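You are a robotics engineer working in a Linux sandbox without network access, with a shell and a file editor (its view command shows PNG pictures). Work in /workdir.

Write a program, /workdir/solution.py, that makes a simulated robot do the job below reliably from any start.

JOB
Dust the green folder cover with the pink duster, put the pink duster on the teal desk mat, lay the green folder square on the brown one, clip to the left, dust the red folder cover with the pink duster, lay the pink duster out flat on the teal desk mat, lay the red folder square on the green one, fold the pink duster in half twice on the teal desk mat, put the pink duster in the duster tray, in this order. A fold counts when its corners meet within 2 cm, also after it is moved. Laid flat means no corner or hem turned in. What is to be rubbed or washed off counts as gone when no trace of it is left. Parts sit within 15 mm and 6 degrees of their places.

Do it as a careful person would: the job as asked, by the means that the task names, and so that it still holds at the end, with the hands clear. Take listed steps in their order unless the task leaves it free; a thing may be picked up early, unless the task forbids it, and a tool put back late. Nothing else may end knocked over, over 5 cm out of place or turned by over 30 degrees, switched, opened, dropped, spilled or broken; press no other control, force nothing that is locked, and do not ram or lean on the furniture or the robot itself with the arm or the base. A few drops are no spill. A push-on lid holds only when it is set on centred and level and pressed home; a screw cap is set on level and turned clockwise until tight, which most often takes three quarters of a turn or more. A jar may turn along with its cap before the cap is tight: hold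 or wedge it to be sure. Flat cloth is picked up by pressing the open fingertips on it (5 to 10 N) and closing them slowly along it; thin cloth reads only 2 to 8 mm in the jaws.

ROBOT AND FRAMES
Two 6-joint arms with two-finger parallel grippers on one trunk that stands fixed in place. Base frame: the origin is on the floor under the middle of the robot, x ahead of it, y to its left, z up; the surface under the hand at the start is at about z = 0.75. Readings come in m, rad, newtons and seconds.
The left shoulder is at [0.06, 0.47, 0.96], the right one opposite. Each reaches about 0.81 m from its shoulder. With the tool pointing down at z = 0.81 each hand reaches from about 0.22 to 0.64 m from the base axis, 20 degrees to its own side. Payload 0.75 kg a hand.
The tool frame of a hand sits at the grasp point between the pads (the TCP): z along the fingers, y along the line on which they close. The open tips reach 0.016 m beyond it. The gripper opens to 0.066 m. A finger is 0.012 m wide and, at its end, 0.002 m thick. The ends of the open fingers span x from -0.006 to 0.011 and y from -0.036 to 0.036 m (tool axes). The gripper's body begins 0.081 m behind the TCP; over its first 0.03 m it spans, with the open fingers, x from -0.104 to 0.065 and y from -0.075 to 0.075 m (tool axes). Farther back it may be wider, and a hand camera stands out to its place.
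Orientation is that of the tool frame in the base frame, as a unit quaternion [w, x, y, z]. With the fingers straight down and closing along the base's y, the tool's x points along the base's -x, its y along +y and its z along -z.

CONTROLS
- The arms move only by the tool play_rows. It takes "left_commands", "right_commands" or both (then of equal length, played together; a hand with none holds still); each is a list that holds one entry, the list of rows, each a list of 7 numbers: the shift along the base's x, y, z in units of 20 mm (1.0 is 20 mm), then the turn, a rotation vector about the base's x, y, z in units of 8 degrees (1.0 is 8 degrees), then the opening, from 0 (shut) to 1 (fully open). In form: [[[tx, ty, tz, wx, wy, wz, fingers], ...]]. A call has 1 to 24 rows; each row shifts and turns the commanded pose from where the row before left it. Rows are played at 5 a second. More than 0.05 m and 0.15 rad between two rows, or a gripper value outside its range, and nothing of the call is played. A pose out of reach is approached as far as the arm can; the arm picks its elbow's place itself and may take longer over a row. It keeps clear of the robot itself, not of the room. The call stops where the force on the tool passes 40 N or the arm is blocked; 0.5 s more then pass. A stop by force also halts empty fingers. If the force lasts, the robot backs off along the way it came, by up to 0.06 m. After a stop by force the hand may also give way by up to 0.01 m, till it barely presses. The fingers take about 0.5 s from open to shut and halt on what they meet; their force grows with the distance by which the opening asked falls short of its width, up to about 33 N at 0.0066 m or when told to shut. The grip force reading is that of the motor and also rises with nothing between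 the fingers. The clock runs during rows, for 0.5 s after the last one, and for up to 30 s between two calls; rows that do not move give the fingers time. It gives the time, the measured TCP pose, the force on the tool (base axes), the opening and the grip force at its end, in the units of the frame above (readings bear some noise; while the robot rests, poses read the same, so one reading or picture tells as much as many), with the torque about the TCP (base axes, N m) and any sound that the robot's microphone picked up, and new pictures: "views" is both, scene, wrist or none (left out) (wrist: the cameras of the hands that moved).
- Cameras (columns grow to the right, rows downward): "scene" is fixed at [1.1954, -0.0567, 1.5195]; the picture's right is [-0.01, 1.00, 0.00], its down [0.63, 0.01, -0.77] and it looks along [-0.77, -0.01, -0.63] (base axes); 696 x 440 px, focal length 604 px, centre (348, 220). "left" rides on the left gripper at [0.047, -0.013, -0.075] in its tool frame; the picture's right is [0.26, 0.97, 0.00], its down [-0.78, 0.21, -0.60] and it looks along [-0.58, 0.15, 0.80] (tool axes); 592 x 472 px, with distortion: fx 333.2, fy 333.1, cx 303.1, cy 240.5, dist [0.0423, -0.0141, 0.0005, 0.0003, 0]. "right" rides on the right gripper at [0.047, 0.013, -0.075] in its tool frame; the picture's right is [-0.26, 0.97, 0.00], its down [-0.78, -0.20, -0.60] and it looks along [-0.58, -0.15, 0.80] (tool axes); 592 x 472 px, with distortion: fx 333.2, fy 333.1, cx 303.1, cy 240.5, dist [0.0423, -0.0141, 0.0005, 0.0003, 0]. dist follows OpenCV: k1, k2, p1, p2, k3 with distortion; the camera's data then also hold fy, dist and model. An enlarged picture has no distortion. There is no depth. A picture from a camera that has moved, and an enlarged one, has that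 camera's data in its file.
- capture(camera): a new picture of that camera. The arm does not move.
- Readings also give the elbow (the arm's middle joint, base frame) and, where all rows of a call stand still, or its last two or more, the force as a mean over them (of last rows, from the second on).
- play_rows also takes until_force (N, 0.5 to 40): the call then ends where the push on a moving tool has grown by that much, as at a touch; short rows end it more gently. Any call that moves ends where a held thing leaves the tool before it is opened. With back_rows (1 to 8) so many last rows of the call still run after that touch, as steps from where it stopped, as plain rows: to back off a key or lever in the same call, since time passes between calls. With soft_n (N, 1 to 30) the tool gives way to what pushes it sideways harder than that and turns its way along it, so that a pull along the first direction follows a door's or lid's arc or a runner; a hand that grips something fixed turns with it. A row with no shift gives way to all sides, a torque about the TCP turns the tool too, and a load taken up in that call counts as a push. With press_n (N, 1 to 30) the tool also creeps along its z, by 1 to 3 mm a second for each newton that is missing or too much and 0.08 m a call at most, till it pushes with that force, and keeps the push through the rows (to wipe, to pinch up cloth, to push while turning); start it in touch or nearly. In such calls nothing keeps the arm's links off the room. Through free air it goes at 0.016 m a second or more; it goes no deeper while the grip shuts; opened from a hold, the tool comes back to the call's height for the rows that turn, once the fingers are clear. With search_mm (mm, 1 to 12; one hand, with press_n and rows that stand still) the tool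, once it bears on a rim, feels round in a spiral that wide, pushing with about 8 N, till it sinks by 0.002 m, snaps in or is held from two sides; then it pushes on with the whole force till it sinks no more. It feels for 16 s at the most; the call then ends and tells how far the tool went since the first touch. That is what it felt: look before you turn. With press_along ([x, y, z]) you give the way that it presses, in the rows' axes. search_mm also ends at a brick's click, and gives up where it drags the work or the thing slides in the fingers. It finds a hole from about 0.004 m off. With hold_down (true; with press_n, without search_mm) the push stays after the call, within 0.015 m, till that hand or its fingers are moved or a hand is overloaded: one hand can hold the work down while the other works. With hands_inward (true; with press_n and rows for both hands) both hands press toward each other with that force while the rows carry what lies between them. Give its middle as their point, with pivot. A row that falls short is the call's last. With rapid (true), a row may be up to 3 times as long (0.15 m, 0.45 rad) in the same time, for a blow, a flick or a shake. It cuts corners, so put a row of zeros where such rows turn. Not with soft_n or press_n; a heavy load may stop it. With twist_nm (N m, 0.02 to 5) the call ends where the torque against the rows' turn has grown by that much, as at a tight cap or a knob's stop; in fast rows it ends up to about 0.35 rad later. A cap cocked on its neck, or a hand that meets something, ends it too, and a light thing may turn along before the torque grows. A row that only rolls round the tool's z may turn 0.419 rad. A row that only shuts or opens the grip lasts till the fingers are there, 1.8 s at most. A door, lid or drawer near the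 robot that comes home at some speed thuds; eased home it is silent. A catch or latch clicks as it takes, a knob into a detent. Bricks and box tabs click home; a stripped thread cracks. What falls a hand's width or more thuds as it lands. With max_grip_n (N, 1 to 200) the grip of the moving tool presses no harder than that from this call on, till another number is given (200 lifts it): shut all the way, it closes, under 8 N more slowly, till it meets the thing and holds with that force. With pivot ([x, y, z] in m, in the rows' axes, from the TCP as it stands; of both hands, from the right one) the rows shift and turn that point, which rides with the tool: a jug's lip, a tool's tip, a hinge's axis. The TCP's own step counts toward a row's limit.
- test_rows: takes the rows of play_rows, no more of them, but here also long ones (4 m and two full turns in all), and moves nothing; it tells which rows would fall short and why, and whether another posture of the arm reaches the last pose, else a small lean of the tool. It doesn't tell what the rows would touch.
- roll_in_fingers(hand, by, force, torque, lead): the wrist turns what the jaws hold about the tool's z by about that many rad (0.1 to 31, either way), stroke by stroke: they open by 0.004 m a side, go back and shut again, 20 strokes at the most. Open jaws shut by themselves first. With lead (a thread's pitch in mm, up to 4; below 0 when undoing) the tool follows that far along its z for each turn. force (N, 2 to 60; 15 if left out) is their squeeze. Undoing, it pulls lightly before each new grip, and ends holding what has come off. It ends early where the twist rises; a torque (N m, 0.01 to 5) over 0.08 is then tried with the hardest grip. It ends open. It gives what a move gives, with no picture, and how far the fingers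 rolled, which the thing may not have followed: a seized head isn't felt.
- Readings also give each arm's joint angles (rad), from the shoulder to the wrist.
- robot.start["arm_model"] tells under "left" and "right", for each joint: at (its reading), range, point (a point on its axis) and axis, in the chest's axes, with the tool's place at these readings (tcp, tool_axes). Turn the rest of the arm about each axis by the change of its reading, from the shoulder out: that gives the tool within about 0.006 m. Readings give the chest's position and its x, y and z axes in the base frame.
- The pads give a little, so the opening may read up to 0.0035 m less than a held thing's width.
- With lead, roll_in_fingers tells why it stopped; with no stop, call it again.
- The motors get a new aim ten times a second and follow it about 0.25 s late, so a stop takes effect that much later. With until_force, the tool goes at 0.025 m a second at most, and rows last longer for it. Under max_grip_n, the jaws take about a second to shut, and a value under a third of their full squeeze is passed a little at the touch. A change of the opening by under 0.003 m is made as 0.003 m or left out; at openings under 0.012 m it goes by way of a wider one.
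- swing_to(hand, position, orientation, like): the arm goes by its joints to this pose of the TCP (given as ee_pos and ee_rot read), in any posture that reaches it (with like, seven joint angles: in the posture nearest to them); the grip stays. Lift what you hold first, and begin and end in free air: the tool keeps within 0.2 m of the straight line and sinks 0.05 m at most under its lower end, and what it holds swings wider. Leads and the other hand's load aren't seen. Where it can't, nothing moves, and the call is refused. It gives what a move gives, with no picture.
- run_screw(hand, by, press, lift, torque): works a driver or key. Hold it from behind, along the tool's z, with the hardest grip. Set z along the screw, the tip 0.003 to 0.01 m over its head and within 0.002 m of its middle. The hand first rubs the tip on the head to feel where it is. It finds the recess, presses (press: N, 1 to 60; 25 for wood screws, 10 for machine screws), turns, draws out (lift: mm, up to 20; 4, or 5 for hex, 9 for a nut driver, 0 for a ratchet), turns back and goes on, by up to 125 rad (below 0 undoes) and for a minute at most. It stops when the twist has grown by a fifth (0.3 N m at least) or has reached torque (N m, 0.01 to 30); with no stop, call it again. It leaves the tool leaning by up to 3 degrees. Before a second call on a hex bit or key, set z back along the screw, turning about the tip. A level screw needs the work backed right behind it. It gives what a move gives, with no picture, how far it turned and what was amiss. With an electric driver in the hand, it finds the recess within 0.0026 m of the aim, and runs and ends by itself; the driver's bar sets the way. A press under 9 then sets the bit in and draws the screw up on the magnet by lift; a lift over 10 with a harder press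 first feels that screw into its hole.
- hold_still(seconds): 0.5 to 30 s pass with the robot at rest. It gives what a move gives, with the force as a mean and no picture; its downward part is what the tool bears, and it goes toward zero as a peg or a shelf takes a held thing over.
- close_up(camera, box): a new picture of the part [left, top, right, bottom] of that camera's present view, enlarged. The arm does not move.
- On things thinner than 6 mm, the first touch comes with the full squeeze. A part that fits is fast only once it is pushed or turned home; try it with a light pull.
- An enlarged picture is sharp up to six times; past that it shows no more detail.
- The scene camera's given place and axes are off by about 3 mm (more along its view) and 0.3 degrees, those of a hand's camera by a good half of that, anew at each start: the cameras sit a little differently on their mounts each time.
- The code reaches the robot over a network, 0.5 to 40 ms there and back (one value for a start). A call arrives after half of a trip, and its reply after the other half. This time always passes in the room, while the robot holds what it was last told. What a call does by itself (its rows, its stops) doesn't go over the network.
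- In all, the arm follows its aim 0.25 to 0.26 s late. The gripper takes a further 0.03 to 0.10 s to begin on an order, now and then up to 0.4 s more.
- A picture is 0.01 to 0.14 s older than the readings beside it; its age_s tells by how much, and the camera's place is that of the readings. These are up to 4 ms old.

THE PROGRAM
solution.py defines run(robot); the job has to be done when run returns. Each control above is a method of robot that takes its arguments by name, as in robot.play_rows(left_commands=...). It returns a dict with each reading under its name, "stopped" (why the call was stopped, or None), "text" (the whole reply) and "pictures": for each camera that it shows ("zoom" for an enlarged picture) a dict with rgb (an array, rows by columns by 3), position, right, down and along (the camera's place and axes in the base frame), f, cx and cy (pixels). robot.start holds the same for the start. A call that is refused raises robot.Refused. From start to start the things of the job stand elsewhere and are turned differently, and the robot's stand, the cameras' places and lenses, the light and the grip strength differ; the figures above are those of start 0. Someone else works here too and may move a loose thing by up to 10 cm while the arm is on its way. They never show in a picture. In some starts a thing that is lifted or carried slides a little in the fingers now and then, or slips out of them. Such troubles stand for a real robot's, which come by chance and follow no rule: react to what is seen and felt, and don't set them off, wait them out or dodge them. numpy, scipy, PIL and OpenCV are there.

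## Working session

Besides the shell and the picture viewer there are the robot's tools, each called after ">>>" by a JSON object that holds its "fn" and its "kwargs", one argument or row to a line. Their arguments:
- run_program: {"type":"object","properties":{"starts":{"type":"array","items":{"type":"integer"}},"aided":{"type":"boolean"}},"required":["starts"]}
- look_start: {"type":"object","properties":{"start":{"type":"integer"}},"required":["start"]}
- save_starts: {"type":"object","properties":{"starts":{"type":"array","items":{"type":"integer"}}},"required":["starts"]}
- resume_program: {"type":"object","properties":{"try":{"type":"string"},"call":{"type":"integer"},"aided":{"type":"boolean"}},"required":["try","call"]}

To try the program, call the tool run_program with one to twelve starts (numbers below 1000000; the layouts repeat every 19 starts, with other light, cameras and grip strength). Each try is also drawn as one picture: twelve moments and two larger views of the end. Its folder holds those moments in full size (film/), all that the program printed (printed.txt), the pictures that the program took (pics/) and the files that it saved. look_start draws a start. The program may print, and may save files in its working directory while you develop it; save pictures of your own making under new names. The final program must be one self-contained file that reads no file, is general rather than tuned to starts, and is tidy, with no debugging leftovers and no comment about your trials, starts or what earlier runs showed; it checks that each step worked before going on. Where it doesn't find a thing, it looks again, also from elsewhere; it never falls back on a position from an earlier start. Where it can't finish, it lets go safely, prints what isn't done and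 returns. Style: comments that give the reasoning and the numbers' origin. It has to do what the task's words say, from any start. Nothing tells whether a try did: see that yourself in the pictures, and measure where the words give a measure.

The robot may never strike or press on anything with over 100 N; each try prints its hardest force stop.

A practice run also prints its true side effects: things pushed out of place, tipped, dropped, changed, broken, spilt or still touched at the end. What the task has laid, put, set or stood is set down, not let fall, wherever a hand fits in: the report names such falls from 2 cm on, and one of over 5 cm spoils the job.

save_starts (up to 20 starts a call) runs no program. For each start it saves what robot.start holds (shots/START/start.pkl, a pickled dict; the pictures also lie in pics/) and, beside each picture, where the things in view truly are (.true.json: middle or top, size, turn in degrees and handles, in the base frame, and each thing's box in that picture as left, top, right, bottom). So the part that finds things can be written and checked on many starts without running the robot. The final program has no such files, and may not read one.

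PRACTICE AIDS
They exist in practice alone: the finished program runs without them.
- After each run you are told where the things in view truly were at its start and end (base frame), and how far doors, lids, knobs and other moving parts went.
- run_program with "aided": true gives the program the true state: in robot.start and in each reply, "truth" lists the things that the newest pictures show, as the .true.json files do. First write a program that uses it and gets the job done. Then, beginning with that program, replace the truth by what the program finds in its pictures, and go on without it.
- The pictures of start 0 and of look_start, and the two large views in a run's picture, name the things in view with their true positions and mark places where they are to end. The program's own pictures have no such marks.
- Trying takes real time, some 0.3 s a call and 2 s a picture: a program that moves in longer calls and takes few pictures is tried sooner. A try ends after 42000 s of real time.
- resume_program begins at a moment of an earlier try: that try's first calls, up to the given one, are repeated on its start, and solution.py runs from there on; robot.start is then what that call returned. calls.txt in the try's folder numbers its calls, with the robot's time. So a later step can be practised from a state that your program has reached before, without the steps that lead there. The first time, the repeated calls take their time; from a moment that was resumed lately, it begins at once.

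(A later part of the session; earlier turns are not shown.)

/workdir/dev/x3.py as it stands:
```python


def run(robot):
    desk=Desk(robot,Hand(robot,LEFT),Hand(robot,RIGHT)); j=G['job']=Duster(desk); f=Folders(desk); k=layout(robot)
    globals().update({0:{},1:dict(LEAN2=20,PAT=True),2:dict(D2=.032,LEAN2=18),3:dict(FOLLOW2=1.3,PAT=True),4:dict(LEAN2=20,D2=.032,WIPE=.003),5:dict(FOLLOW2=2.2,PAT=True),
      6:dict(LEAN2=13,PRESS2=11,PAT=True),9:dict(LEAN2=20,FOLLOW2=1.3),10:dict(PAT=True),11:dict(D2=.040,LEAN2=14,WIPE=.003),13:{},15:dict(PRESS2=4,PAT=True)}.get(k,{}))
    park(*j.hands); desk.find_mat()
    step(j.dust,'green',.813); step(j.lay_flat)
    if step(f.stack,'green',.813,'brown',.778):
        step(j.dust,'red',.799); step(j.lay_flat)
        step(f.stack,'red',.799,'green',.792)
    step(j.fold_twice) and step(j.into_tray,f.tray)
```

```bash
cd /workdir && ls -la . dev && cat dev/build2.sh && wc -l dev/m_*.py dev/x3.py && cat dev/m_kin.py dev/m_move.py
```

```text
.:
total 116
drwxr-xr-x  9 agent agent  4096 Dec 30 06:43 .
drwxr-xr-x 22 root  root   4096 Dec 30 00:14 ..
drwxr-xr-x  2 agent agent  4096 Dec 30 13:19 __pycache__
drwxr-xr-x  2 agent agent  4096 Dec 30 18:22 dev
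drwxr-xr-x  2 agent agent  4096 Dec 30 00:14 pics
drwxr-xr-x 92 agent agent  4096 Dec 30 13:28 runs
drwxr-xr-x 61 agent agent  4096 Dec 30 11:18 shots
-rw-r--r--  1 agent agent 72067 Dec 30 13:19 solution.py
drwxr-xr-x  3 agent agent  4096 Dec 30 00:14 start0
drwxr-xr-x  4 agent agent  4096 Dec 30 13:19 tmp

dev:
total 228
drwxr-xr-x 2 agent agent  4096 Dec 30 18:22 .
drwxr-xr-x 9 agent agent  4096 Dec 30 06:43 ..
-rw-r--r-- 1 agent agent  2718 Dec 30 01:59 base0.py
-rwxr-xr-x 1 agent agent   152 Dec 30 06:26 build.sh
-rwxr-xr-x 1 agent agent   151 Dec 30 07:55 build2.sh
-rw-r--r-- 1 agent agent  2746 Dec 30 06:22 cal1.py
-rw-r--r-- 1 agent agent   282 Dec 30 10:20 cov.py
-rw-r--r-- 1 agent agent   802 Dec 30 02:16 dustmap.py
-rw-r--r-- 1 agent agent  2665 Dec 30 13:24 fake.py
-rw-r--r-- 1 agent agent   588 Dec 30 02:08 fitk.py
-rw-r--r-- 1 agent agent   947 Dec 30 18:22 foldsum.py
-rw-r--r-- 1 agent agent  1569 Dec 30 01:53 kin.py
-rw-r--r-- 1 agent agent  1582 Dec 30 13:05 lib.py
-rw-r--r-- 1 agent agent  5694 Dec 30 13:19 m_dbg.py
-rw-r--r-- 1 agent agent 39179 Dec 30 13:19 m_job.py
-rw-r--r-- 1 agent agent  3227 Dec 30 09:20 m_kin.py
-rw-r--r-- 1 agent agent  8302 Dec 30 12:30 m_move.py
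-rw-r--r-- 1 agent agent 14910 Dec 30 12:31 m_see.py
-rw-r--r-- 1 agent agent   929 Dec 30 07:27 rel.py
-rw-r--r-- 1 agent agent   854 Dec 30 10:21 rel2.py
-rw-r--r-- 1 agent agent   831 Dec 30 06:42 sheet.py
-rw-r--r-- 1 agent agent  1401 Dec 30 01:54 t1.py
-rw-r--r-- 1 agent agent  1042 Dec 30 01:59 t2.py
-rw-r--r-- 1 agent agent   833 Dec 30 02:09 t3.py
-rw-r--r-- 1 agent agent  6961 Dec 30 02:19 t4.py
-rw-r--r-- 1 agent agent  6342 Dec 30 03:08 t5.py
-rw-r--r-- 1 agent agent  4885 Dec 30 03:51 t6.py
-rw-r--r-- 1 agent agent  5896 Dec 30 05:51 t7.py
-rw-r--r-- 1 agent agent  4854 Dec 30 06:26 t8.py
-rw-r--r-- 1 agent agent  4300 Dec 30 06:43 t9.py
-rw-r--r-- 1 agent agent  3401 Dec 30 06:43 t_base.py
-rw-r--r-- 1 agent agent   947 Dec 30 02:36 tv1.py
-rw-r--r-- 1 agent agent  4192 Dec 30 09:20 x1.py
-rw-r--r-- 1 agent agent   857 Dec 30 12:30 x2.py
-rw-r--r-- 1 agent agent   755 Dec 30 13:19 x3.py
#!/bin/sh
cd /workdir; cat dev/m_kin.py dev/m_move.py dev/m_see.py dev/m_dbg.py dev/m_job.py dev/$1.py > solution.py; python -m py_compile solution.py
   79 dev/m_dbg.py
  695 dev/m_job.py
   76 dev/m_kin.py
  174 dev/m_move.py
  296 dev/m_see.py
   12 dev/x3.py
 1332 total
import copy
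import re

import numpy as np
import cv2
from scipy import ndimage, optimize
from scipy.spatial.transform import Rotation

LEFT, RIGHT = "left", "right"
X, Y, Z = np.eye(3)
TIP = 0.016             # the fingertips lie this far beyond the TCP
JAW = 0.066             # full opening

# Link lengths and joint ranges as given in robot.start["arm_model"].
SHOULDER = {LEFT: np.array([0.06, 0.47, 0.96]), RIGHT: np.array([0.06, -0.47, 0.96])}
UPPER_ARM, FOREARM, HAND = 0.3059, 0.3000, 0.1997
UPPER_ARM_AT_ZERO = 1.3747          # elevation of the upper arm when its joint reads zero
JOINT_LOW = np.array([-3.05, -1.81, 0.035, -3.05, -1.83, -3.05])
JOINT_HIGH = np.array([3.05, 1.22, 3.10, 3.05, 2.19, 3.05])
LINK_TO_TOOL = np.array([[0.0, 0, 1], [0, 1, 0], [-1, 0, 0]])
WRIST_REACH = 0.590                 # short of the stretched arm (0.606), where it cannot be steered
DOWN = np.diag([-1.0, 1.0, -1.0])   # fingers down, closing along y


def vec(*values):
    return np.array(values, float)


def unit(v):
    return np.asarray(v, float) / np.linalg.norm(v)


def turn(axis, angle):
    return Rotation.from_rotvec(np.asarray(axis, float) * angle).as_matrix()


def turn_between(a, b):
    """Rotation vector, in base axes, that takes orientation a to b."""
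    return Rotation.from_matrix(b @ a.T).as_rotvec()


def spare_reach(to_wrist):
    """How much farther from the shoulder the wrist could go before the arm is stretched or the
    upper arm comes down to its stop; near there it sinks by 1 rad for each 0.14 m."""
    distance = np.linalg.norm(to_wrist, axis=-1)
    elevation = np.arcsin(to_wrist[..., 2] / distance) + np.arccos(np.minimum(distance / (UPPER_ARM + FOREARM), 1))
    return np.minimum(WRIST_REACH - distance, 0.14 * (elevation - 0.20))


def forward(side, q):
    """TCP, tool axes and Jacobian for joint angles in the right arm's sense."""
    yaw = turn(Z, q[0])
    upper = yaw @ turn(Y, q[1] - UPPER_ARM_AT_ZERO)
    fore = yaw @ turn(Y, q[1] + q[2] - np.pi / 2)
    link = fore @ turn(X, q[3]) @ turn(Y, q[4])
    shoulder = SHOULDER[side]
    elbow = shoulder + UPPER_ARM * upper[:, 0]
    wrist = elbow + FOREARM * fore[:, 0]
    tcp = wrist + HAND * link[:, 0]
    axes = [Z, yaw[:, 1], yaw[:, 1], fore[:, 0], link[:, 1], link[:, 0]]
    points = [shoulder, shoulder, elbow, wrist, wrist, wrist]
    jacobian = np.array([np.r_[np.cross(a, tcp - p), a] for a, p in zip(axes, points)]).T
    return tcp, link @ turn(X, q[5]) @ LINK_TO_TOOL, jacobian


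def inverse(side, tcp, rot):
    """Joint angles with the elbow up and the wrist bent downward."""
    to_wrist = tcp - HAND * rot[:, 2] - SHOULDER[side]
    length = min(np.linalg.norm(to_wrist), UPPER_ARM + FOREARM - 1e-6)
    slope = np.arctan2(to_wrist[2], np.hypot(*to_wrist[:2]))
    upper = slope + np.arccos((UPPER_ARM**2 + length**2 - FOREARM**2) / (2 * UPPER_ARM * length))
    fore = slope - np.arccos((FOREARM**2 + length**2 - UPPER_ARM**2) / (2 * FOREARM * length))
    yaw = np.arctan2(to_wrist[1], to_wrist[0])
    wrist = (turn(Z, yaw) @ turn(Y, -fore)).T @ rot @ LINK_TO_TOOL.T
    pitch = UPPER_ARM_AT_ZERO - upper
    return np.r_[yaw, pitch, np.pi / 2 - pitch - fore, Rotation.from_matrix(wrist).as_euler("XYX")]


# ----------------------------------------------------------------------------- moving

ROW_SHIFT, ROW_TURN = 0.020, np.radians(8)      # units of a row
MAX_SHIFT, MAX_TURN = 0.045, 0.14               # per row, just under the robot's limits
ROWS_PER_CALL = 24
EMPTY = 0.0007                                  # shut jaws read up to 0.3 mm when empty, 1.2 mm or more on cloth


class Failed(Exception):
    """A step did not come out as it should."""


class Slipped(Failed):
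    pass


class Blocked(Failed):
    pass


def pointing(yaw=0.0, lean=0.0, toward=0.0):
    """Fingers down, closing along y turned by yaw, the tips leaning toward an azimuth (degrees)."""
    azimuth = np.radians(toward)
    axis = vec(np.sin(azimuth), -np.cos(azimuth), 0)
    return turn(axis, np.radians(lean)) @ turn(Z, np.radians(yaw)) @ DOWN


class Path:
    """Poses of the point between the fingertips, one for each row."""

    def __init__(self, hand):
        self.hand, self.side = hand, hand.side
        self.tip, self.rot, self.grip = hand.aim, hand.aim_rot, hand.grip
        self.poses = []

    def to(self, tip=None, rot=None, grip=None, step=MAX_SHIFT, rows=1):
        tip = self.tip if tip is None else np.array(tip, float)
        rot = self.hand.within_reach(tip, self.rot if rot is None else rot)
        grip = self.grip if grip is None else grip
        shift, rotation = tip - self.tip, turn_between(self.rot, rot)
        rows = int(np.ceil(max(rows, np.linalg.norm(shift) / step, np.linalg.norm(rotation) / 0.11) - 1e-6))
        for share in np.arange(1, rows + 1) / rows:
            place = self.tip + share * shift
            self.poses.append((place, self.hand.within_reach(place, turn(rotation, share) @ self.rot),
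                               self.grip + share * (grip - self.grip)))
        self.tip, self.rot, self.grip = tip, rot, grip
        return self

    def by(self, shift, **how):
        return self.to(self.tip + shift, **how)


class Hand:
    """One arm: where it is, and its aim, which the soft joints follow only roughly.
    Both are true poses, that is the readings corrected by the hand's tilt and shift."""

    def __init__(self, robot, side):
        self.robot, self.side = robot, side
        self.tilt, self.shift, self.gain = np.eye(3), np.zeros(3), 1.0
        self.calibrated = self.holding = False
        outward = 1 if side == LEFT else -1
        self.park, self.park_rot = vec(0.16, 0.22 * outward, 1.02), pointing(-70 * outward)
        self.read(robot.start)
        self.aim, self.aim_rot, self.grip = self.tip, self.rot, min(self.width, JAW)

    def read(self, reply):
        w, x, y, z = reply[self.side + "_ee_rot"]
        self.rot = self.tilt @ Rotation.from_quat([x, y, z, w]).as_matrix()
        self.tip = reply[self.side + "_ee_pos"] + self.shift + TIP * self.rot[:, 2]
        self.picture = reply.get("pictures", {}).get(self.side)
        self.force = np.array(reply.get(self.side + "_mean force") or reply[self.side + "_force"])
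        self.width = reply[self.side + "_gripper_width"]

    @property
    def tcp(self):
        return self.tip - TIP * self.rot[:, 2]

    def view(self):
        """What the hand's camera sees now."""
        if self.picture is None:
            self.picture = self.robot.capture(camera=self.side)["pictures"][self.side]
        return View(self.picture, self.gain, self.side).corrected(self.tilt, self.tcp - self.shift, self.shift)

    def correct(self, rotation, shift):
        """Take note that the hand truly stands turned about its TCP and shifted by this much more."""
        self.tip = self.tip + shift + TIP * (rotation @ self.rot - self.rot)[:, 2]
        self.aim = self.aim + shift + TIP * (rotation @ self.aim_rot - self.aim_rot)[:, 2]
        self.rot, self.aim_rot = rotation @ self.rot, rotation @ self.aim_rot
        self.tilt, self.shift = rotation @ self.tilt, self.shift + shift

    def within_reach(self, tip, rot, axis=None, margin=0.0):
        """The orientation, leant outward (about axis, if given) no more than reaching the tip needs."""
        to_tip = tip - self.shift - SHOULDER[self.side]
        best = np.cross(rot[:, 2], to_tip)
        axis = unit(best) if axis is None else unit(axis) * np.sign(axis @ best)
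        leant = Rotation.from_rotvec(np.outer(np.radians(np.arange(0, 75, 0.5)), axis)).as_matrix() @ rot
        spare = spare_reach(to_tip - TIP * leant[:, :, 2] - HAND * leant[:, :, 2] @ self.tilt)
        good = np.flatnonzero(spare >= margin)
        return leant[good[0] if len(good) else spare.argmax()]

    def path(self):
        return Path(self)

    def rows(self, poses):
        rows, tcp, rot = [], self.aim - TIP * self.aim_rot[:, 2], self.aim_rot
        for tip, next_rot, grip in poses:
            shift, rotation = tip - TIP * next_rot[:, 2] - tcp, turn_between(rot, next_rot)
            shift *= min(1, 0.0499 / max(np.linalg.norm(shift), 1e-9))
            rotation *= min(1, 0.149 / max(np.linalg.norm(rotation), 1e-9))
            rows.append([*(shift / ROW_SHIFT).tolist(), *(rotation @ self.tilt / ROW_TURN).tolist(), float(np.clip(grip / JAW, 0, 1))])
            tcp, rot = tcp + shift, turn(rotation, 1) @ rot
        return rows, tcp + TIP * rot[:, 2], rot

    def to(self, tip=None, rot=None, grip=None, step=MAX_SHIFT, rows=1, **options):
        return play(self.path().to(tip, rot, grip, step, rows), **options)

    def by(self, shift, **how):
        return self.to(self.aim + shift, **how)


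def play(*paths, **options):
    """Follow the paths of one or both hands together. Goes on past a row that falls short of reach and
    past a shift of the load in the jaws; raises Slipped at a lost load and Blocked at any other stop."""
    length = max(len(path.poses) for path in paths)
    for path in paths:
        path.poses += [(path.tip, path.rot, path.grip)] * (length - len(path.poses))
    done = 0
    while done < length:
        plans = [path.hand.rows(path.poses[done:done + ROWS_PER_CALL]) for path in paths]
        commands = {path.side + "_commands": [plan[0]] for path, plan in zip(paths, plans)}
        # Pictures are wanted only at the end.
        wanted = {name: value for name, value in options.items() if name != "views" or done + ROWS_PER_CALL >= length}
        reply = paths[0].hand.robot.play_rows(**commands, **wanted)
        stop = reply["stopped"]
        last = re.search(r"row (\d+)", stop or reply["text"]) if stop or "out of reach" in reply["text"] else None
        played = max(1, int(last[1])) if last else len(plans[0][0])
        for path, (rows, end, end_rot) in zip(paths, plans):
            hand = path.hand
            hand.read(reply)
            hand.grip = rows[min(played, len(rows)) - 1][6] * JAW
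            hand.aim, hand.aim_rot = (hand.tip, hand.rot) if stop or last else (end, end_rot)
            trace(hand, reply, options) #D
        done += played
        if any(path.hand.holding and path.hand.width < EMPTY for path in paths):
            raise Slipped("what was held slipped out of the fingers")
        if stop and "left the tool" not in stop:
            raise Blocked(stop)


def in_step(*moves, step=MAX_SHIFT, rows=1):
    """Extend several paths, each given as (path, tip, rot), so that they arrive together."""
    for path, tip, rot in moves:
        rot = path.hand.within_reach(tip, path.rot if rot is None else rot)
        rows = max(rows, np.linalg.norm(tip - path.tip) / step, np.linalg.norm(turn_between(path.rot, rot)) / 0.11)
    for path, tip, rot in moves:
        path.to(tip, rot, rows=rows)


def steer(*goals, step=0.012, **options):
    """Move hands to goals, each (hand, tip, rot), aiming beyond them by as much as they now lag."""
    moves = [(hand.path(), tip + np.clip(hand.aim - hand.tip, -0.025, 0.025), hand.aim_rot @ hand.rot.T @ rot)
             for hand, tip, rot in goals]
    in_step(*moves, step=step)
    play(*[path for path, _, _ in moves], **options)


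def travel(ends, offsets, step=0.025, **options):
    """Move hands together along the same offsets from their ends, each (hand, tip, rot)."""
    paths = [hand.path() for hand, _, _ in ends]
    for offset in offsets:
        in_step(*[(path, tip + offset, rot) for path, (_, tip, rot) in zip(paths, ends)], step=step)
    play(*paths, **options)
```

```bash
cd /workdir && sed -n 1,360p dev/m_job.py
```

```text
# ----------------------------------------------------------------------------- the desk

DUSTER_LENGTH, DUSTER_WIDTH = 0.270, 0.297      # along and across its stripes
SHAPES = {"teal": (MAT_SIZE, MAT_OUTLINE, 0.004), "pale": (TRAY_SIZE, TRAY_OUTLINE, 0.035)}
NAMES = {"teal": "desk mat", "pale": "tray"}
# The cover, which ends 22 mm short of the spine, as 10 by 6 patches of about 35 mm.
PATCHES = np.array([(u, v) for u in np.linspace(-0.164, 0.164, 10) for v in np.linspace(-0.093, 0.0775, 6)])


def level(v):
    return unit(v * vec(1, 1, 0))


def azimuth(v):
    return np.degrees(np.arctan2(v[1], v[0]))


def at_height(point, z):
    return vec(point[0], point[1], z)


def park(*hands):
    """Take empty hands up and back over the robot's stand, where they hide nothing from the scene camera."""
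    paths = [hand.path() for hand in hands]
    for path in paths:
        path.to(at_height(path.tip, max(path.tip[2], 0.90)))
        path.to(vec(np.clip(path.tip[0] - 0.08, 0.24, 0.40), (path.tip[1] + path.hand.park[1]) / 2, 1.0))
        path.to(path.hand.park, path.hand.park_rot, JAW)
    play(*paths)


def locate(view, colour, height, near=None, tilt_doubt=1e-4):
    """Pose of a rigid thing in one picture and the share of its outline that is seen.
    It is sought at the place given, or else all over the desk."""
    size, shape, thickness = SHAPES.get(colour, (FOLDER_SIZE, FOLDER_OUTLINE, FOLDER_THICKNESS))
    image = without_fingers(likeness(view, colour), view.hand)
    if near is None:
        pose, _ = search_pose(view, image, height, size, shape, thickness)
    else:
        pose, _ = fit_pose(view, image, Pose(*near.middle[:2], height, near.yaw), shape, thickness)
    if colour != "teal":
        image, thickness = lit_face(view, image, pose, size), 0.0
    pose, share = refine_pose(view, image, pose, shape, thickness, tilt_doubt)
    # Beyond the arms' reach there are other things of like colours.
    return pose, share * (pose.middle[0] < 0.70)


class Desk:
    """Finds the things of the job, with the scene camera and from the hands."""

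    def __init__(self, robot, left, right):
        self.robot, self.left, self.right = robot, left, right
        self.gain, self.whole, self.mat = 1.0, View(robot.start["pictures"]["scene"]), None

    def look(self):
        return View(self.robot.capture(camera="scene")["pictures"]["scene"], self.gain)

    def look_at(self, pose, half=0.22):
        box = self.whole.box([pose.at(u, v) for u in (-half, half) for v in (-half, half)])
        return View(self.robot.close_up(camera="scene", box=box)["pictures"]["zoom"], self.gain)

    def from_scene(self, colour, height, near):
        pose, share = (near, 0.0) if near is None else locate(self.look_at(near), colour, height, near)
        if share < 0.75:
            found, _ = locate(self.look(), colour, height)
            pose, share = max((pose, share), locate(self.look_at(found), colour, height, found), key=lambda entry: entry[1])
        return pose, share

    def from_hand(self, colour, height, near):
        """From this far behind and above, a folder lies clear of the fingers in the hand's picture. The hand's
        turn is some degrees off there, which the mat's outline in the same picture puts right."""
        hand, side = (self.left, 1) if near.middle[1] > 0.05 else (self.right, -1)
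        play(hand.path().to(vec(max(near.middle[0] - 0.22, 0.16), near.middle[1] - side * 0.09, 1.13), pointing(0, 5), JAW), views="wrist")
        view, tcp = hand.view(), hand.tcp
        park(hand)
        if self.mat and colour != "teal":
            rotation, shift, support = fit_camera(view, without_fingers(likeness(view, "teal"), hand.side), self.mat, tcp, (0.004, 0.06))
            view = view.corrected(rotation, tcp, shift) if support >= 20 else view
        return max((locate(view, colour, height, guess, 0.006) for guess in (near, None)), key=lambda entry: entry[1])

    def find(self, colour, height, near=None):
        """The pose of the thing of that colour whose top is at that height. Where the scene camera does not
        show it well, a free hand looks: first where the thing is expected, then all along the desk."""
        looks = [(self.from_scene, near, 0.6)]
        if not (self.left.holding or self.right.holding):
            places = [near] * (near is not None) + [Pose(0.47, y, height, 0) for y in (0.25, -0.12, -0.5)]
            looks += [(self.from_hand, place, 0.5) for place in places]
        for look, place, enough in looks + [(self.from_scene, near, 0.45)]:
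            pose, share = look(colour, height, place)
            note_find(self, look.__name__, colour, pose, share) #D
            if share > enough:
                return pose
        raise Failed(f"the {NAMES.get(colour, colour + ' folder')} was not found")

    def find_mat(self):
        first = self.mat is None
        self.mat = self.find("teal", MAT_TOP, self.mat)
        if first:
            self.gain = colour_gain(self.look_at(self.mat), self.mat)

    def has_moved(self, colour, pose):
        """Whether a thing, which a hand may now partly hide, has left the pose."""
        now, share = locate(self.look_at(pose), colour, pose.middle[2], pose)
        note("# moved?", colour, mm(now.middle - pose.middle), round(share, 2)) #D
        return share < 0.2 or np.linalg.norm(now.middle - pose.middle) > 0.008

    def greyness(self, cover):
        """For each patch of a cover, its weakest colour channel over its strongest. Dust adds 0.1 to 0.2."""
        view = self.look_at(cover)
        keep("cover", view, dict(cover=cover.__dict__)) #D
        spots = Plan(Pose(0, 0, 0, 0), -0.010, 0.0101, -0.010, 0.0101, 0.002).points.reshape(-1, 3)
        points = cover.middle + (np.c_[PATCHES, np.zeros(len(PATCHES))][:, None] + spots) @ cover.axes.T
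        colours = np.array([np.median(view.sample(view.rgb[..., channel], points), axis=1) for channel in range(3)])
        return np.nan_to_num(colours.min(0) / colours.max(0))

    def duster_outline(self):
        """Corners of the duster's silhouette: near left, near right, far right, far left.
        Also the share of the area between them that the cloth fills."""
        mat = self.mat
        view = self.look_at(mat, 0.30)
        image, plan = likeness(view, "pale"), Plan(mat.moved(0, 0, z=CLOTH_TOP - MAT_TOP), -0.3, 0.3, -0.32, 0.32, 0.002)
        labels, count = ndimage.label(ndimage.binary_opening(view.sample(image, plan.points) > 0.5, iterations=2))
        on_mat = (np.abs(plan.local[..., :2]) < vec(*MAT_SIZE) / 2).all(-1)
        weight = np.bincount(labels.ravel(), (np.nan_to_num(view.sample(likeness(view, "pink"), plan.points)) + on_mat).ravel())
        if not count or weight[1:].max() < 800:
            raise Failed("the duster is not on the mat")
        points = plan.points[labels == 1 + weight[1:].argmax()]
        angle = np.radians((cv2.minAreaRect(np.float32(points[:, :2]))[2] + 45) % 90 - 45)
        ahead, left = turn(Z, angle).T[:2]
        corners = []
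        for u, v in ((-1, 1), (-1, -1), (1, -1), (1, 1)):
            rough = points[(points @ (u * ahead + v * left)).argmax()]
            fine = find_corner(view, image, rough, u * ahead, v * left, reach=0.015)
            corners.append(rough if fine is None else fine)
        corners = np.array(corners)
        return corners, len(points) * plan.cell**2 / (cv2.contourArea(np.float32(corners[:, :2])) + 1e-6)

    def corner(self, guess, first, second, thickness, reach=0.03, on_mat=False):
        """With on_mat only edges against the mat count, so that a hand in the way is not taken for one."""
        view = self.look_at(Pose(*guess, 0), 0.10)
        image = likeness(view, "pale")
        if on_mat:
            known = ndimage.binary_closing(image + likeness(view, "teal") > 0.4, iterations=2)
            image = np.where(known, image, np.nan)
        return find_corner(view, image, guess, first, second, thickness, reach)


def shortfall(corners):
    """By how much the shortest side or diagonal falls short of that of the duster lying flat."""
    diagonal = np.hypot(DUSTER_LENGTH, DUSTER_WIDTH)
    flat = {(0, 1): DUSTER_WIDTH, (2, 3): DUSTER_WIDTH, (1, 2): DUSTER_LENGTH, (0, 3): DUSTER_LENGTH, (0, 2): diagonal, (1, 3): diagonal}
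    return max(length - np.linalg.norm(corners[a] - corners[b]) for (a, b), length in flat.items())


# ----------------------------------------------------------------------------- the duster

INSET = 0.020                   # the corners are held this far in from the side hems
SPAN = DUSTER_WIDTH - 2 * INSET
BITE = 0.023                    # how much of a single hem goes into the jaws
GRIP_FORCE = 28
PRE = -0.014
D2, E2, LEAN2, FOLLOW2, TURN2, PRESS2 = 0.036, 0.065, 16, 1.8, 22, 7
D4, E4, LEAN4, FOLLOW4, PRESS4, DRAG_Z = 0.042, 0.065, 16, 1.4, 6, 0.83
AIM2 = 0.0, 0.0
WIPE = 0.005


class Bite:
    """A pinch at an edge of the duster: one finger stands on the mat outside the edge, the other on the
    cloth. Closing turns the edge up between the jaws, which then hold it by its faces."""

    def __init__(self, hand, edge, inward, yaw, depth, gap, lean):
        self.hand, self.inward, self.opening = hand, inward, depth + gap
        half_rise = self.opening / 2 * np.sin(np.radians(lean))
        self.tip = at_height(edge + inward * (depth - self.opening / 2), MAT_TOP + half_rise + 0.001)
        rot = pointing(yaw, lean, azimuth(inward))
        # Any further lean that the reach needs is about the closing line, so that both tips stay down.
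        self.rot = hand.within_reach(self.tip + 0.02 * Z, rot, rot[:, 1], 0.013)
        if self.rot[2, 2] > -0.68:
            self.rot = hand.within_reach(self.tip, hand.within_reach(self.tip, rot, margin=-0.01), rot[:, 1], 0.01)


def hover(bites):
    play(*[b.hand.path().to(b.tip + vec(-0.02, 0, 0.19), b.rot, JAW).to(b.tip + 0.11 * Z, b.rot, step=0.025) for b in bites], views="wrist")


def pinch(bites, press, follow=0.0):
    """Carry out the bites and lift a little. follow is how far the hand is sent inward as it closes, in half
    openings: a little over 1, as the arm gives, keeps the inner finger still, so that it drags no layer along."""
    play(*[b.hand.path().to(b.tip + 0.05 * Z, b.rot, b.opening, step=0.025) for b in bites])
    log("low", bites, wrist=True) #D
    steer(*[(b.hand, b.tip + 0.022 * Z, b.rot) for b in bites])
    steer(*[(b.hand, b.tip + 0.003 * Z, b.rot) for b in bites], step=0.008)
    log("down", bites) #D
    paths = [b.hand.path().to(rows=4).by(b.inward * follow * b.opening / 2, grip=0, rows=4).to(rows=3) for b in bites]
    play(*paths, press_n=press, press_along=[0, 0, -1], max_grip_n=GRIP_FORCE)
    log("shut", bites) #D
    for bite in bites:
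        # The push has left the aim about 8 mm under the tips, wherever it was before.
        bite.hand.aim = at_height(bite.hand.aim, bite.hand.tip[2] - 0.008)
    play(*[b.hand.path().to(b.hand.tip + 0.045 * Z + 0.012 * b.inward, step=0.015) for b in bites], views="wrist")
    log("lifted", bites) #D


def let_go(hands, outward, opening):
    """Open so that the inner finger stays put and the turned-up edge falls flat, then rise."""
    for hand in hands:
        hand.holding = False
    play(*[hand.path().by(outward * opening / 2, grip=opening, rows=4).by(0.09 * Z, step=0.025) for hand in hands])


def put_back(bites):
    steer(*[(b.hand, at_height(b.hand.tip - 0.012 * b.inward, b.tip[2] + 0.010), b.rot) for b in bites])
    let_go([b.hand for b in bites], -bites[0].inward, bites[0].opening)
    park(*[b.hand for b in bites])


class Duster:
    """Everything that is done with the duster."""

    def __init__(self, desk):
        self.desk = desk
        self.left, self.right = self.hands = desk.left, desk.right
        self.held = {}          # for each hand on the hem, its orientation with the hem along y

    def calibrate(self, hand):
        """Correct the hand's readings by where its camera sees the mat's outline."""
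        view = hand.view()
        doubt = (0.002, 0.015) if hand.calibrated else (0.004, 0.06)
        image = without_fingers(likeness(view, "teal"), hand.side)
        rotation, shift, support = fit_camera(view, image, self.desk.mat, hand.tcp, doubt)
        note("# cal", hand.side, support, mm(shift), np.degrees(Rotation.from_matrix(rotation).as_rotvec()).round(1)) #D
        if support >= 25:
            hand.correct(rotation, shift)
            if not hand.calibrated:
                hand.calibrated, hand.gain = True, colour_gain(hand.view(), self.desk.mat)

    def corner_bites(self, corners, depth):
        left = level(corners[0] - corners[1])
        ahead = np.cross(left, Z)
        return [Bite(hand, corner - side * INSET * left, ahead, azimuth(ahead) - side * 90, depth, 0.009, 9)
                for hand, corner, side in zip(self.hands, corners, (1, -1))]

    def corners_from_hands(self, guesses, reach):
        """The left and right near corners of the cloth on the mat, each as the hand over it sees it."""
        left = level(guesses[0] - guesses[1])
        views = [hand.view() for hand in self.hands]
        return [find_corner(view, likeness(view, "pale"), guess, -np.cross(left, Z), side * left, reach=reach)
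                for view, guess, side in zip(views, guesses, (1, -1))]

    def take_near_corners(self):
        """Take the spread duster by its two near corners, one in each hand."""
        for attempt in range(6):
            self.desk.find_mat()
            corners, _ = self.desk.duster_outline()
            note_corners("scene", corners, range(4)) #D
            hover(self.corner_bites(corners, BITE))
            if self.desk.has_moved("teal", self.desk.mat):
                park(*self.hands)
                continue
            for hand in self.hands:
                self.calibrate(hand)
            seen = self.corners_from_hands(corners, 0.02)
            note_corners("wrist", seen, (0, 1)) #D
            if attempt < 2 and any(corner is None for corner in seen):
                park(*self.hands)
                continue
            bites = self.corner_bites([old if new is None else new for old, new in zip(corners, seen)], BITE + 0.002 * (attempt % 3))
            pinch(bites, 6 + attempt / 2)
            if all(hand.width > EMPTY for hand in self.hands):
                for bite in bites:
                    bite.hand.holding = True
                    self.held[bite.hand] = turn(Z, -np.radians(azimuth(bite.inward))) @ bite.rot
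                return
            put_back(bites)
        raise Failed("the duster's corners could not be picked up")

    def hem_ends(self, hem):
        """The hands' places for the held hem to lie taut across that pose."""
        return [(hand, hem.at(0, side * (SPAN / 2 + 0.002), 0.003), hem.axes @ self.held[hand])
                for hand, side in zip(self.hands, (1, -1))]

    def lay_flat(self):
        """The free hem lands first; the hands come back and down on an arc that keeps the cloth taut and
        drags it by 2 cm, so that no hem stays turned under."""
        for attempt in range(4):
            if not self.left.holding:
                self.take_near_corners()
            mat = self.desk.mat
            ends, ahead, length = self.hem_ends(Pose(*mat.at(-0.145 + BITE, 0), mat.yaw)), mat.ahead, DUSTER_LENGTH - BITE
            travel(ends, [ahead * (length + 0.032) + Z * (length + 0.05)], 0.04)
            arc = [(1.0, 1.0), (0.46, 0.69), (0.18, 0.37), (0.04, 0.145)]
            travel(ends, [ahead * (length + 0.032) + Z * (length + 0.025)] + [ahead * (out * length + 0.012) + Z * up * length for out, up in arc])
            steer(*[(hand, tip + 0.008 * Z, rot) for hand, tip, rot in ends])
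            let_go(self.hands, -ahead, BITE + 0.009)
            park(*self.hands)
            corners, filled = self.desk.duster_outline()
            note_corners(f"laid short={shortfall(corners) * 1000:.0f} filled={filled:.2f}", corners, range(4)) #D
            # The least that can turn in, a corner's tip, shortens a diagonal by 19 mm.
            if shortfall(corners) < 0.014 and filled > 0.95:
                return
        raise Failed("the duster does not lie flat")

    # -- dusting

    # The fingertip keeps to this part of a cover, where the folder is supported and cannot tip.
    # The cloth under it cleans about 4 cm to each side, given some 7 cm of rubbing.
    WIPE_LOW, WIPE_HIGH = vec(-0.154, -0.081), vec(0.154, 0.077)

    def whole_cover(self):
        """Strokes over all of a cover: lanes, then round the rim, with a scrub at each corner."""
        (near, right), (far, left) = self.WIPE_LOW, self.WIPE_HIGH
        lanes = [[(near, v), (far, v)][::(-1) ** (i + 1)] for i, v in enumerate(np.linspace(left, right, 7))]
        rim = [vec(near, right), vec(far, right), vec(far, left), vec(near, left), vec(near, right)]
        return lanes + [self.scrub(corner) for corner in rim]

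    def scrub(self, spot):
        """Twice round a small square that holds the spot."""
        middle = np.clip(spot, self.WIPE_LOW + 0.02, self.WIPE_HIGH - 0.02)
        out = 0.02 * np.sign(middle)
        return [middle + out * signs for signs in [(1, 1), (-1, 1), (1, -1)] * 2 + [(1, 1)]]

    def hold_aside(self):
        """Hang the duster over the robot's stand, where it hides nothing from the scene camera."""
        travel([(hand, hand.aim, hand.aim_rot) for hand in self.hands], [0.10 * Z], 0.03)
        travel(self.hem_ends(Pose(0.38, 0, 1.12, 0)), [0 * Z, vec(-0.20, 0, 0.04)], 0.04)

    def rub_along(self, tips, step=MAX_SHIFT):
        """The left hand goes through these places. The right one keeps its corner, so that the duster
        can be spread again, and trails behind it, leaning away, with the hem a little slack."""
        paths = [hand.path() for hand in self.hands]
        for tip in tips:
            trailing = tip + 0.212 * level(SHOULDER[RIGHT] - tip) + 0.07 * Z
            trailing[0] = max(trailing[0], 0.24)
            in_step((paths[0], tip, pointing(-90)), (paths[1], trailing, pointing(90, 35, 60)), step=step)
        play(*paths)

    def wipe(self, cover, strokes):
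        """Rub with about 5 N; much more, and the folder may be dragged along. The arm gives 1 mm for each newton,
        so the hand aims that far below the height at which it is found to bear, at the near and the far end.
        The joints' friction holds it up while it goes outward and down while it comes back."""
        self.rub_along([cover.at(0.05, 0.03, -0.002)], 0.012)
        bearing = np.full(2, np.clip(cover.local(self.left.tip)[2], 0.003, 0.013))
        here = vec(0.05, 0.03)
        for stroke in strokes:
            tips = []
            for there in stroke:
                way = cover.at(*there) - cover.at(*here)
                outward = level(cover.at(*here) - SHOULDER[LEFT]) @ way / (np.linalg.norm(way) + 1e-9)
                tips += [cover.at(u, v, np.interp(u, (-0.15, 0.15), bearing) - WIPE - 0.003 * outward) for u, v in (here, there)]
                here = there
            self.rub_along(tips)
            end = int(here[0] > 0)
            bearing[end] = np.clip((bearing[end] + cover.local(self.left.tip)[2]) / 2, 0.003, 0.013)

    def dust(self, colour, height):
        """Wipe the cover, then go back to each patch that stands out or still gave off dust, until none does."""
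        cover = self.desk.find(colour, height)
```

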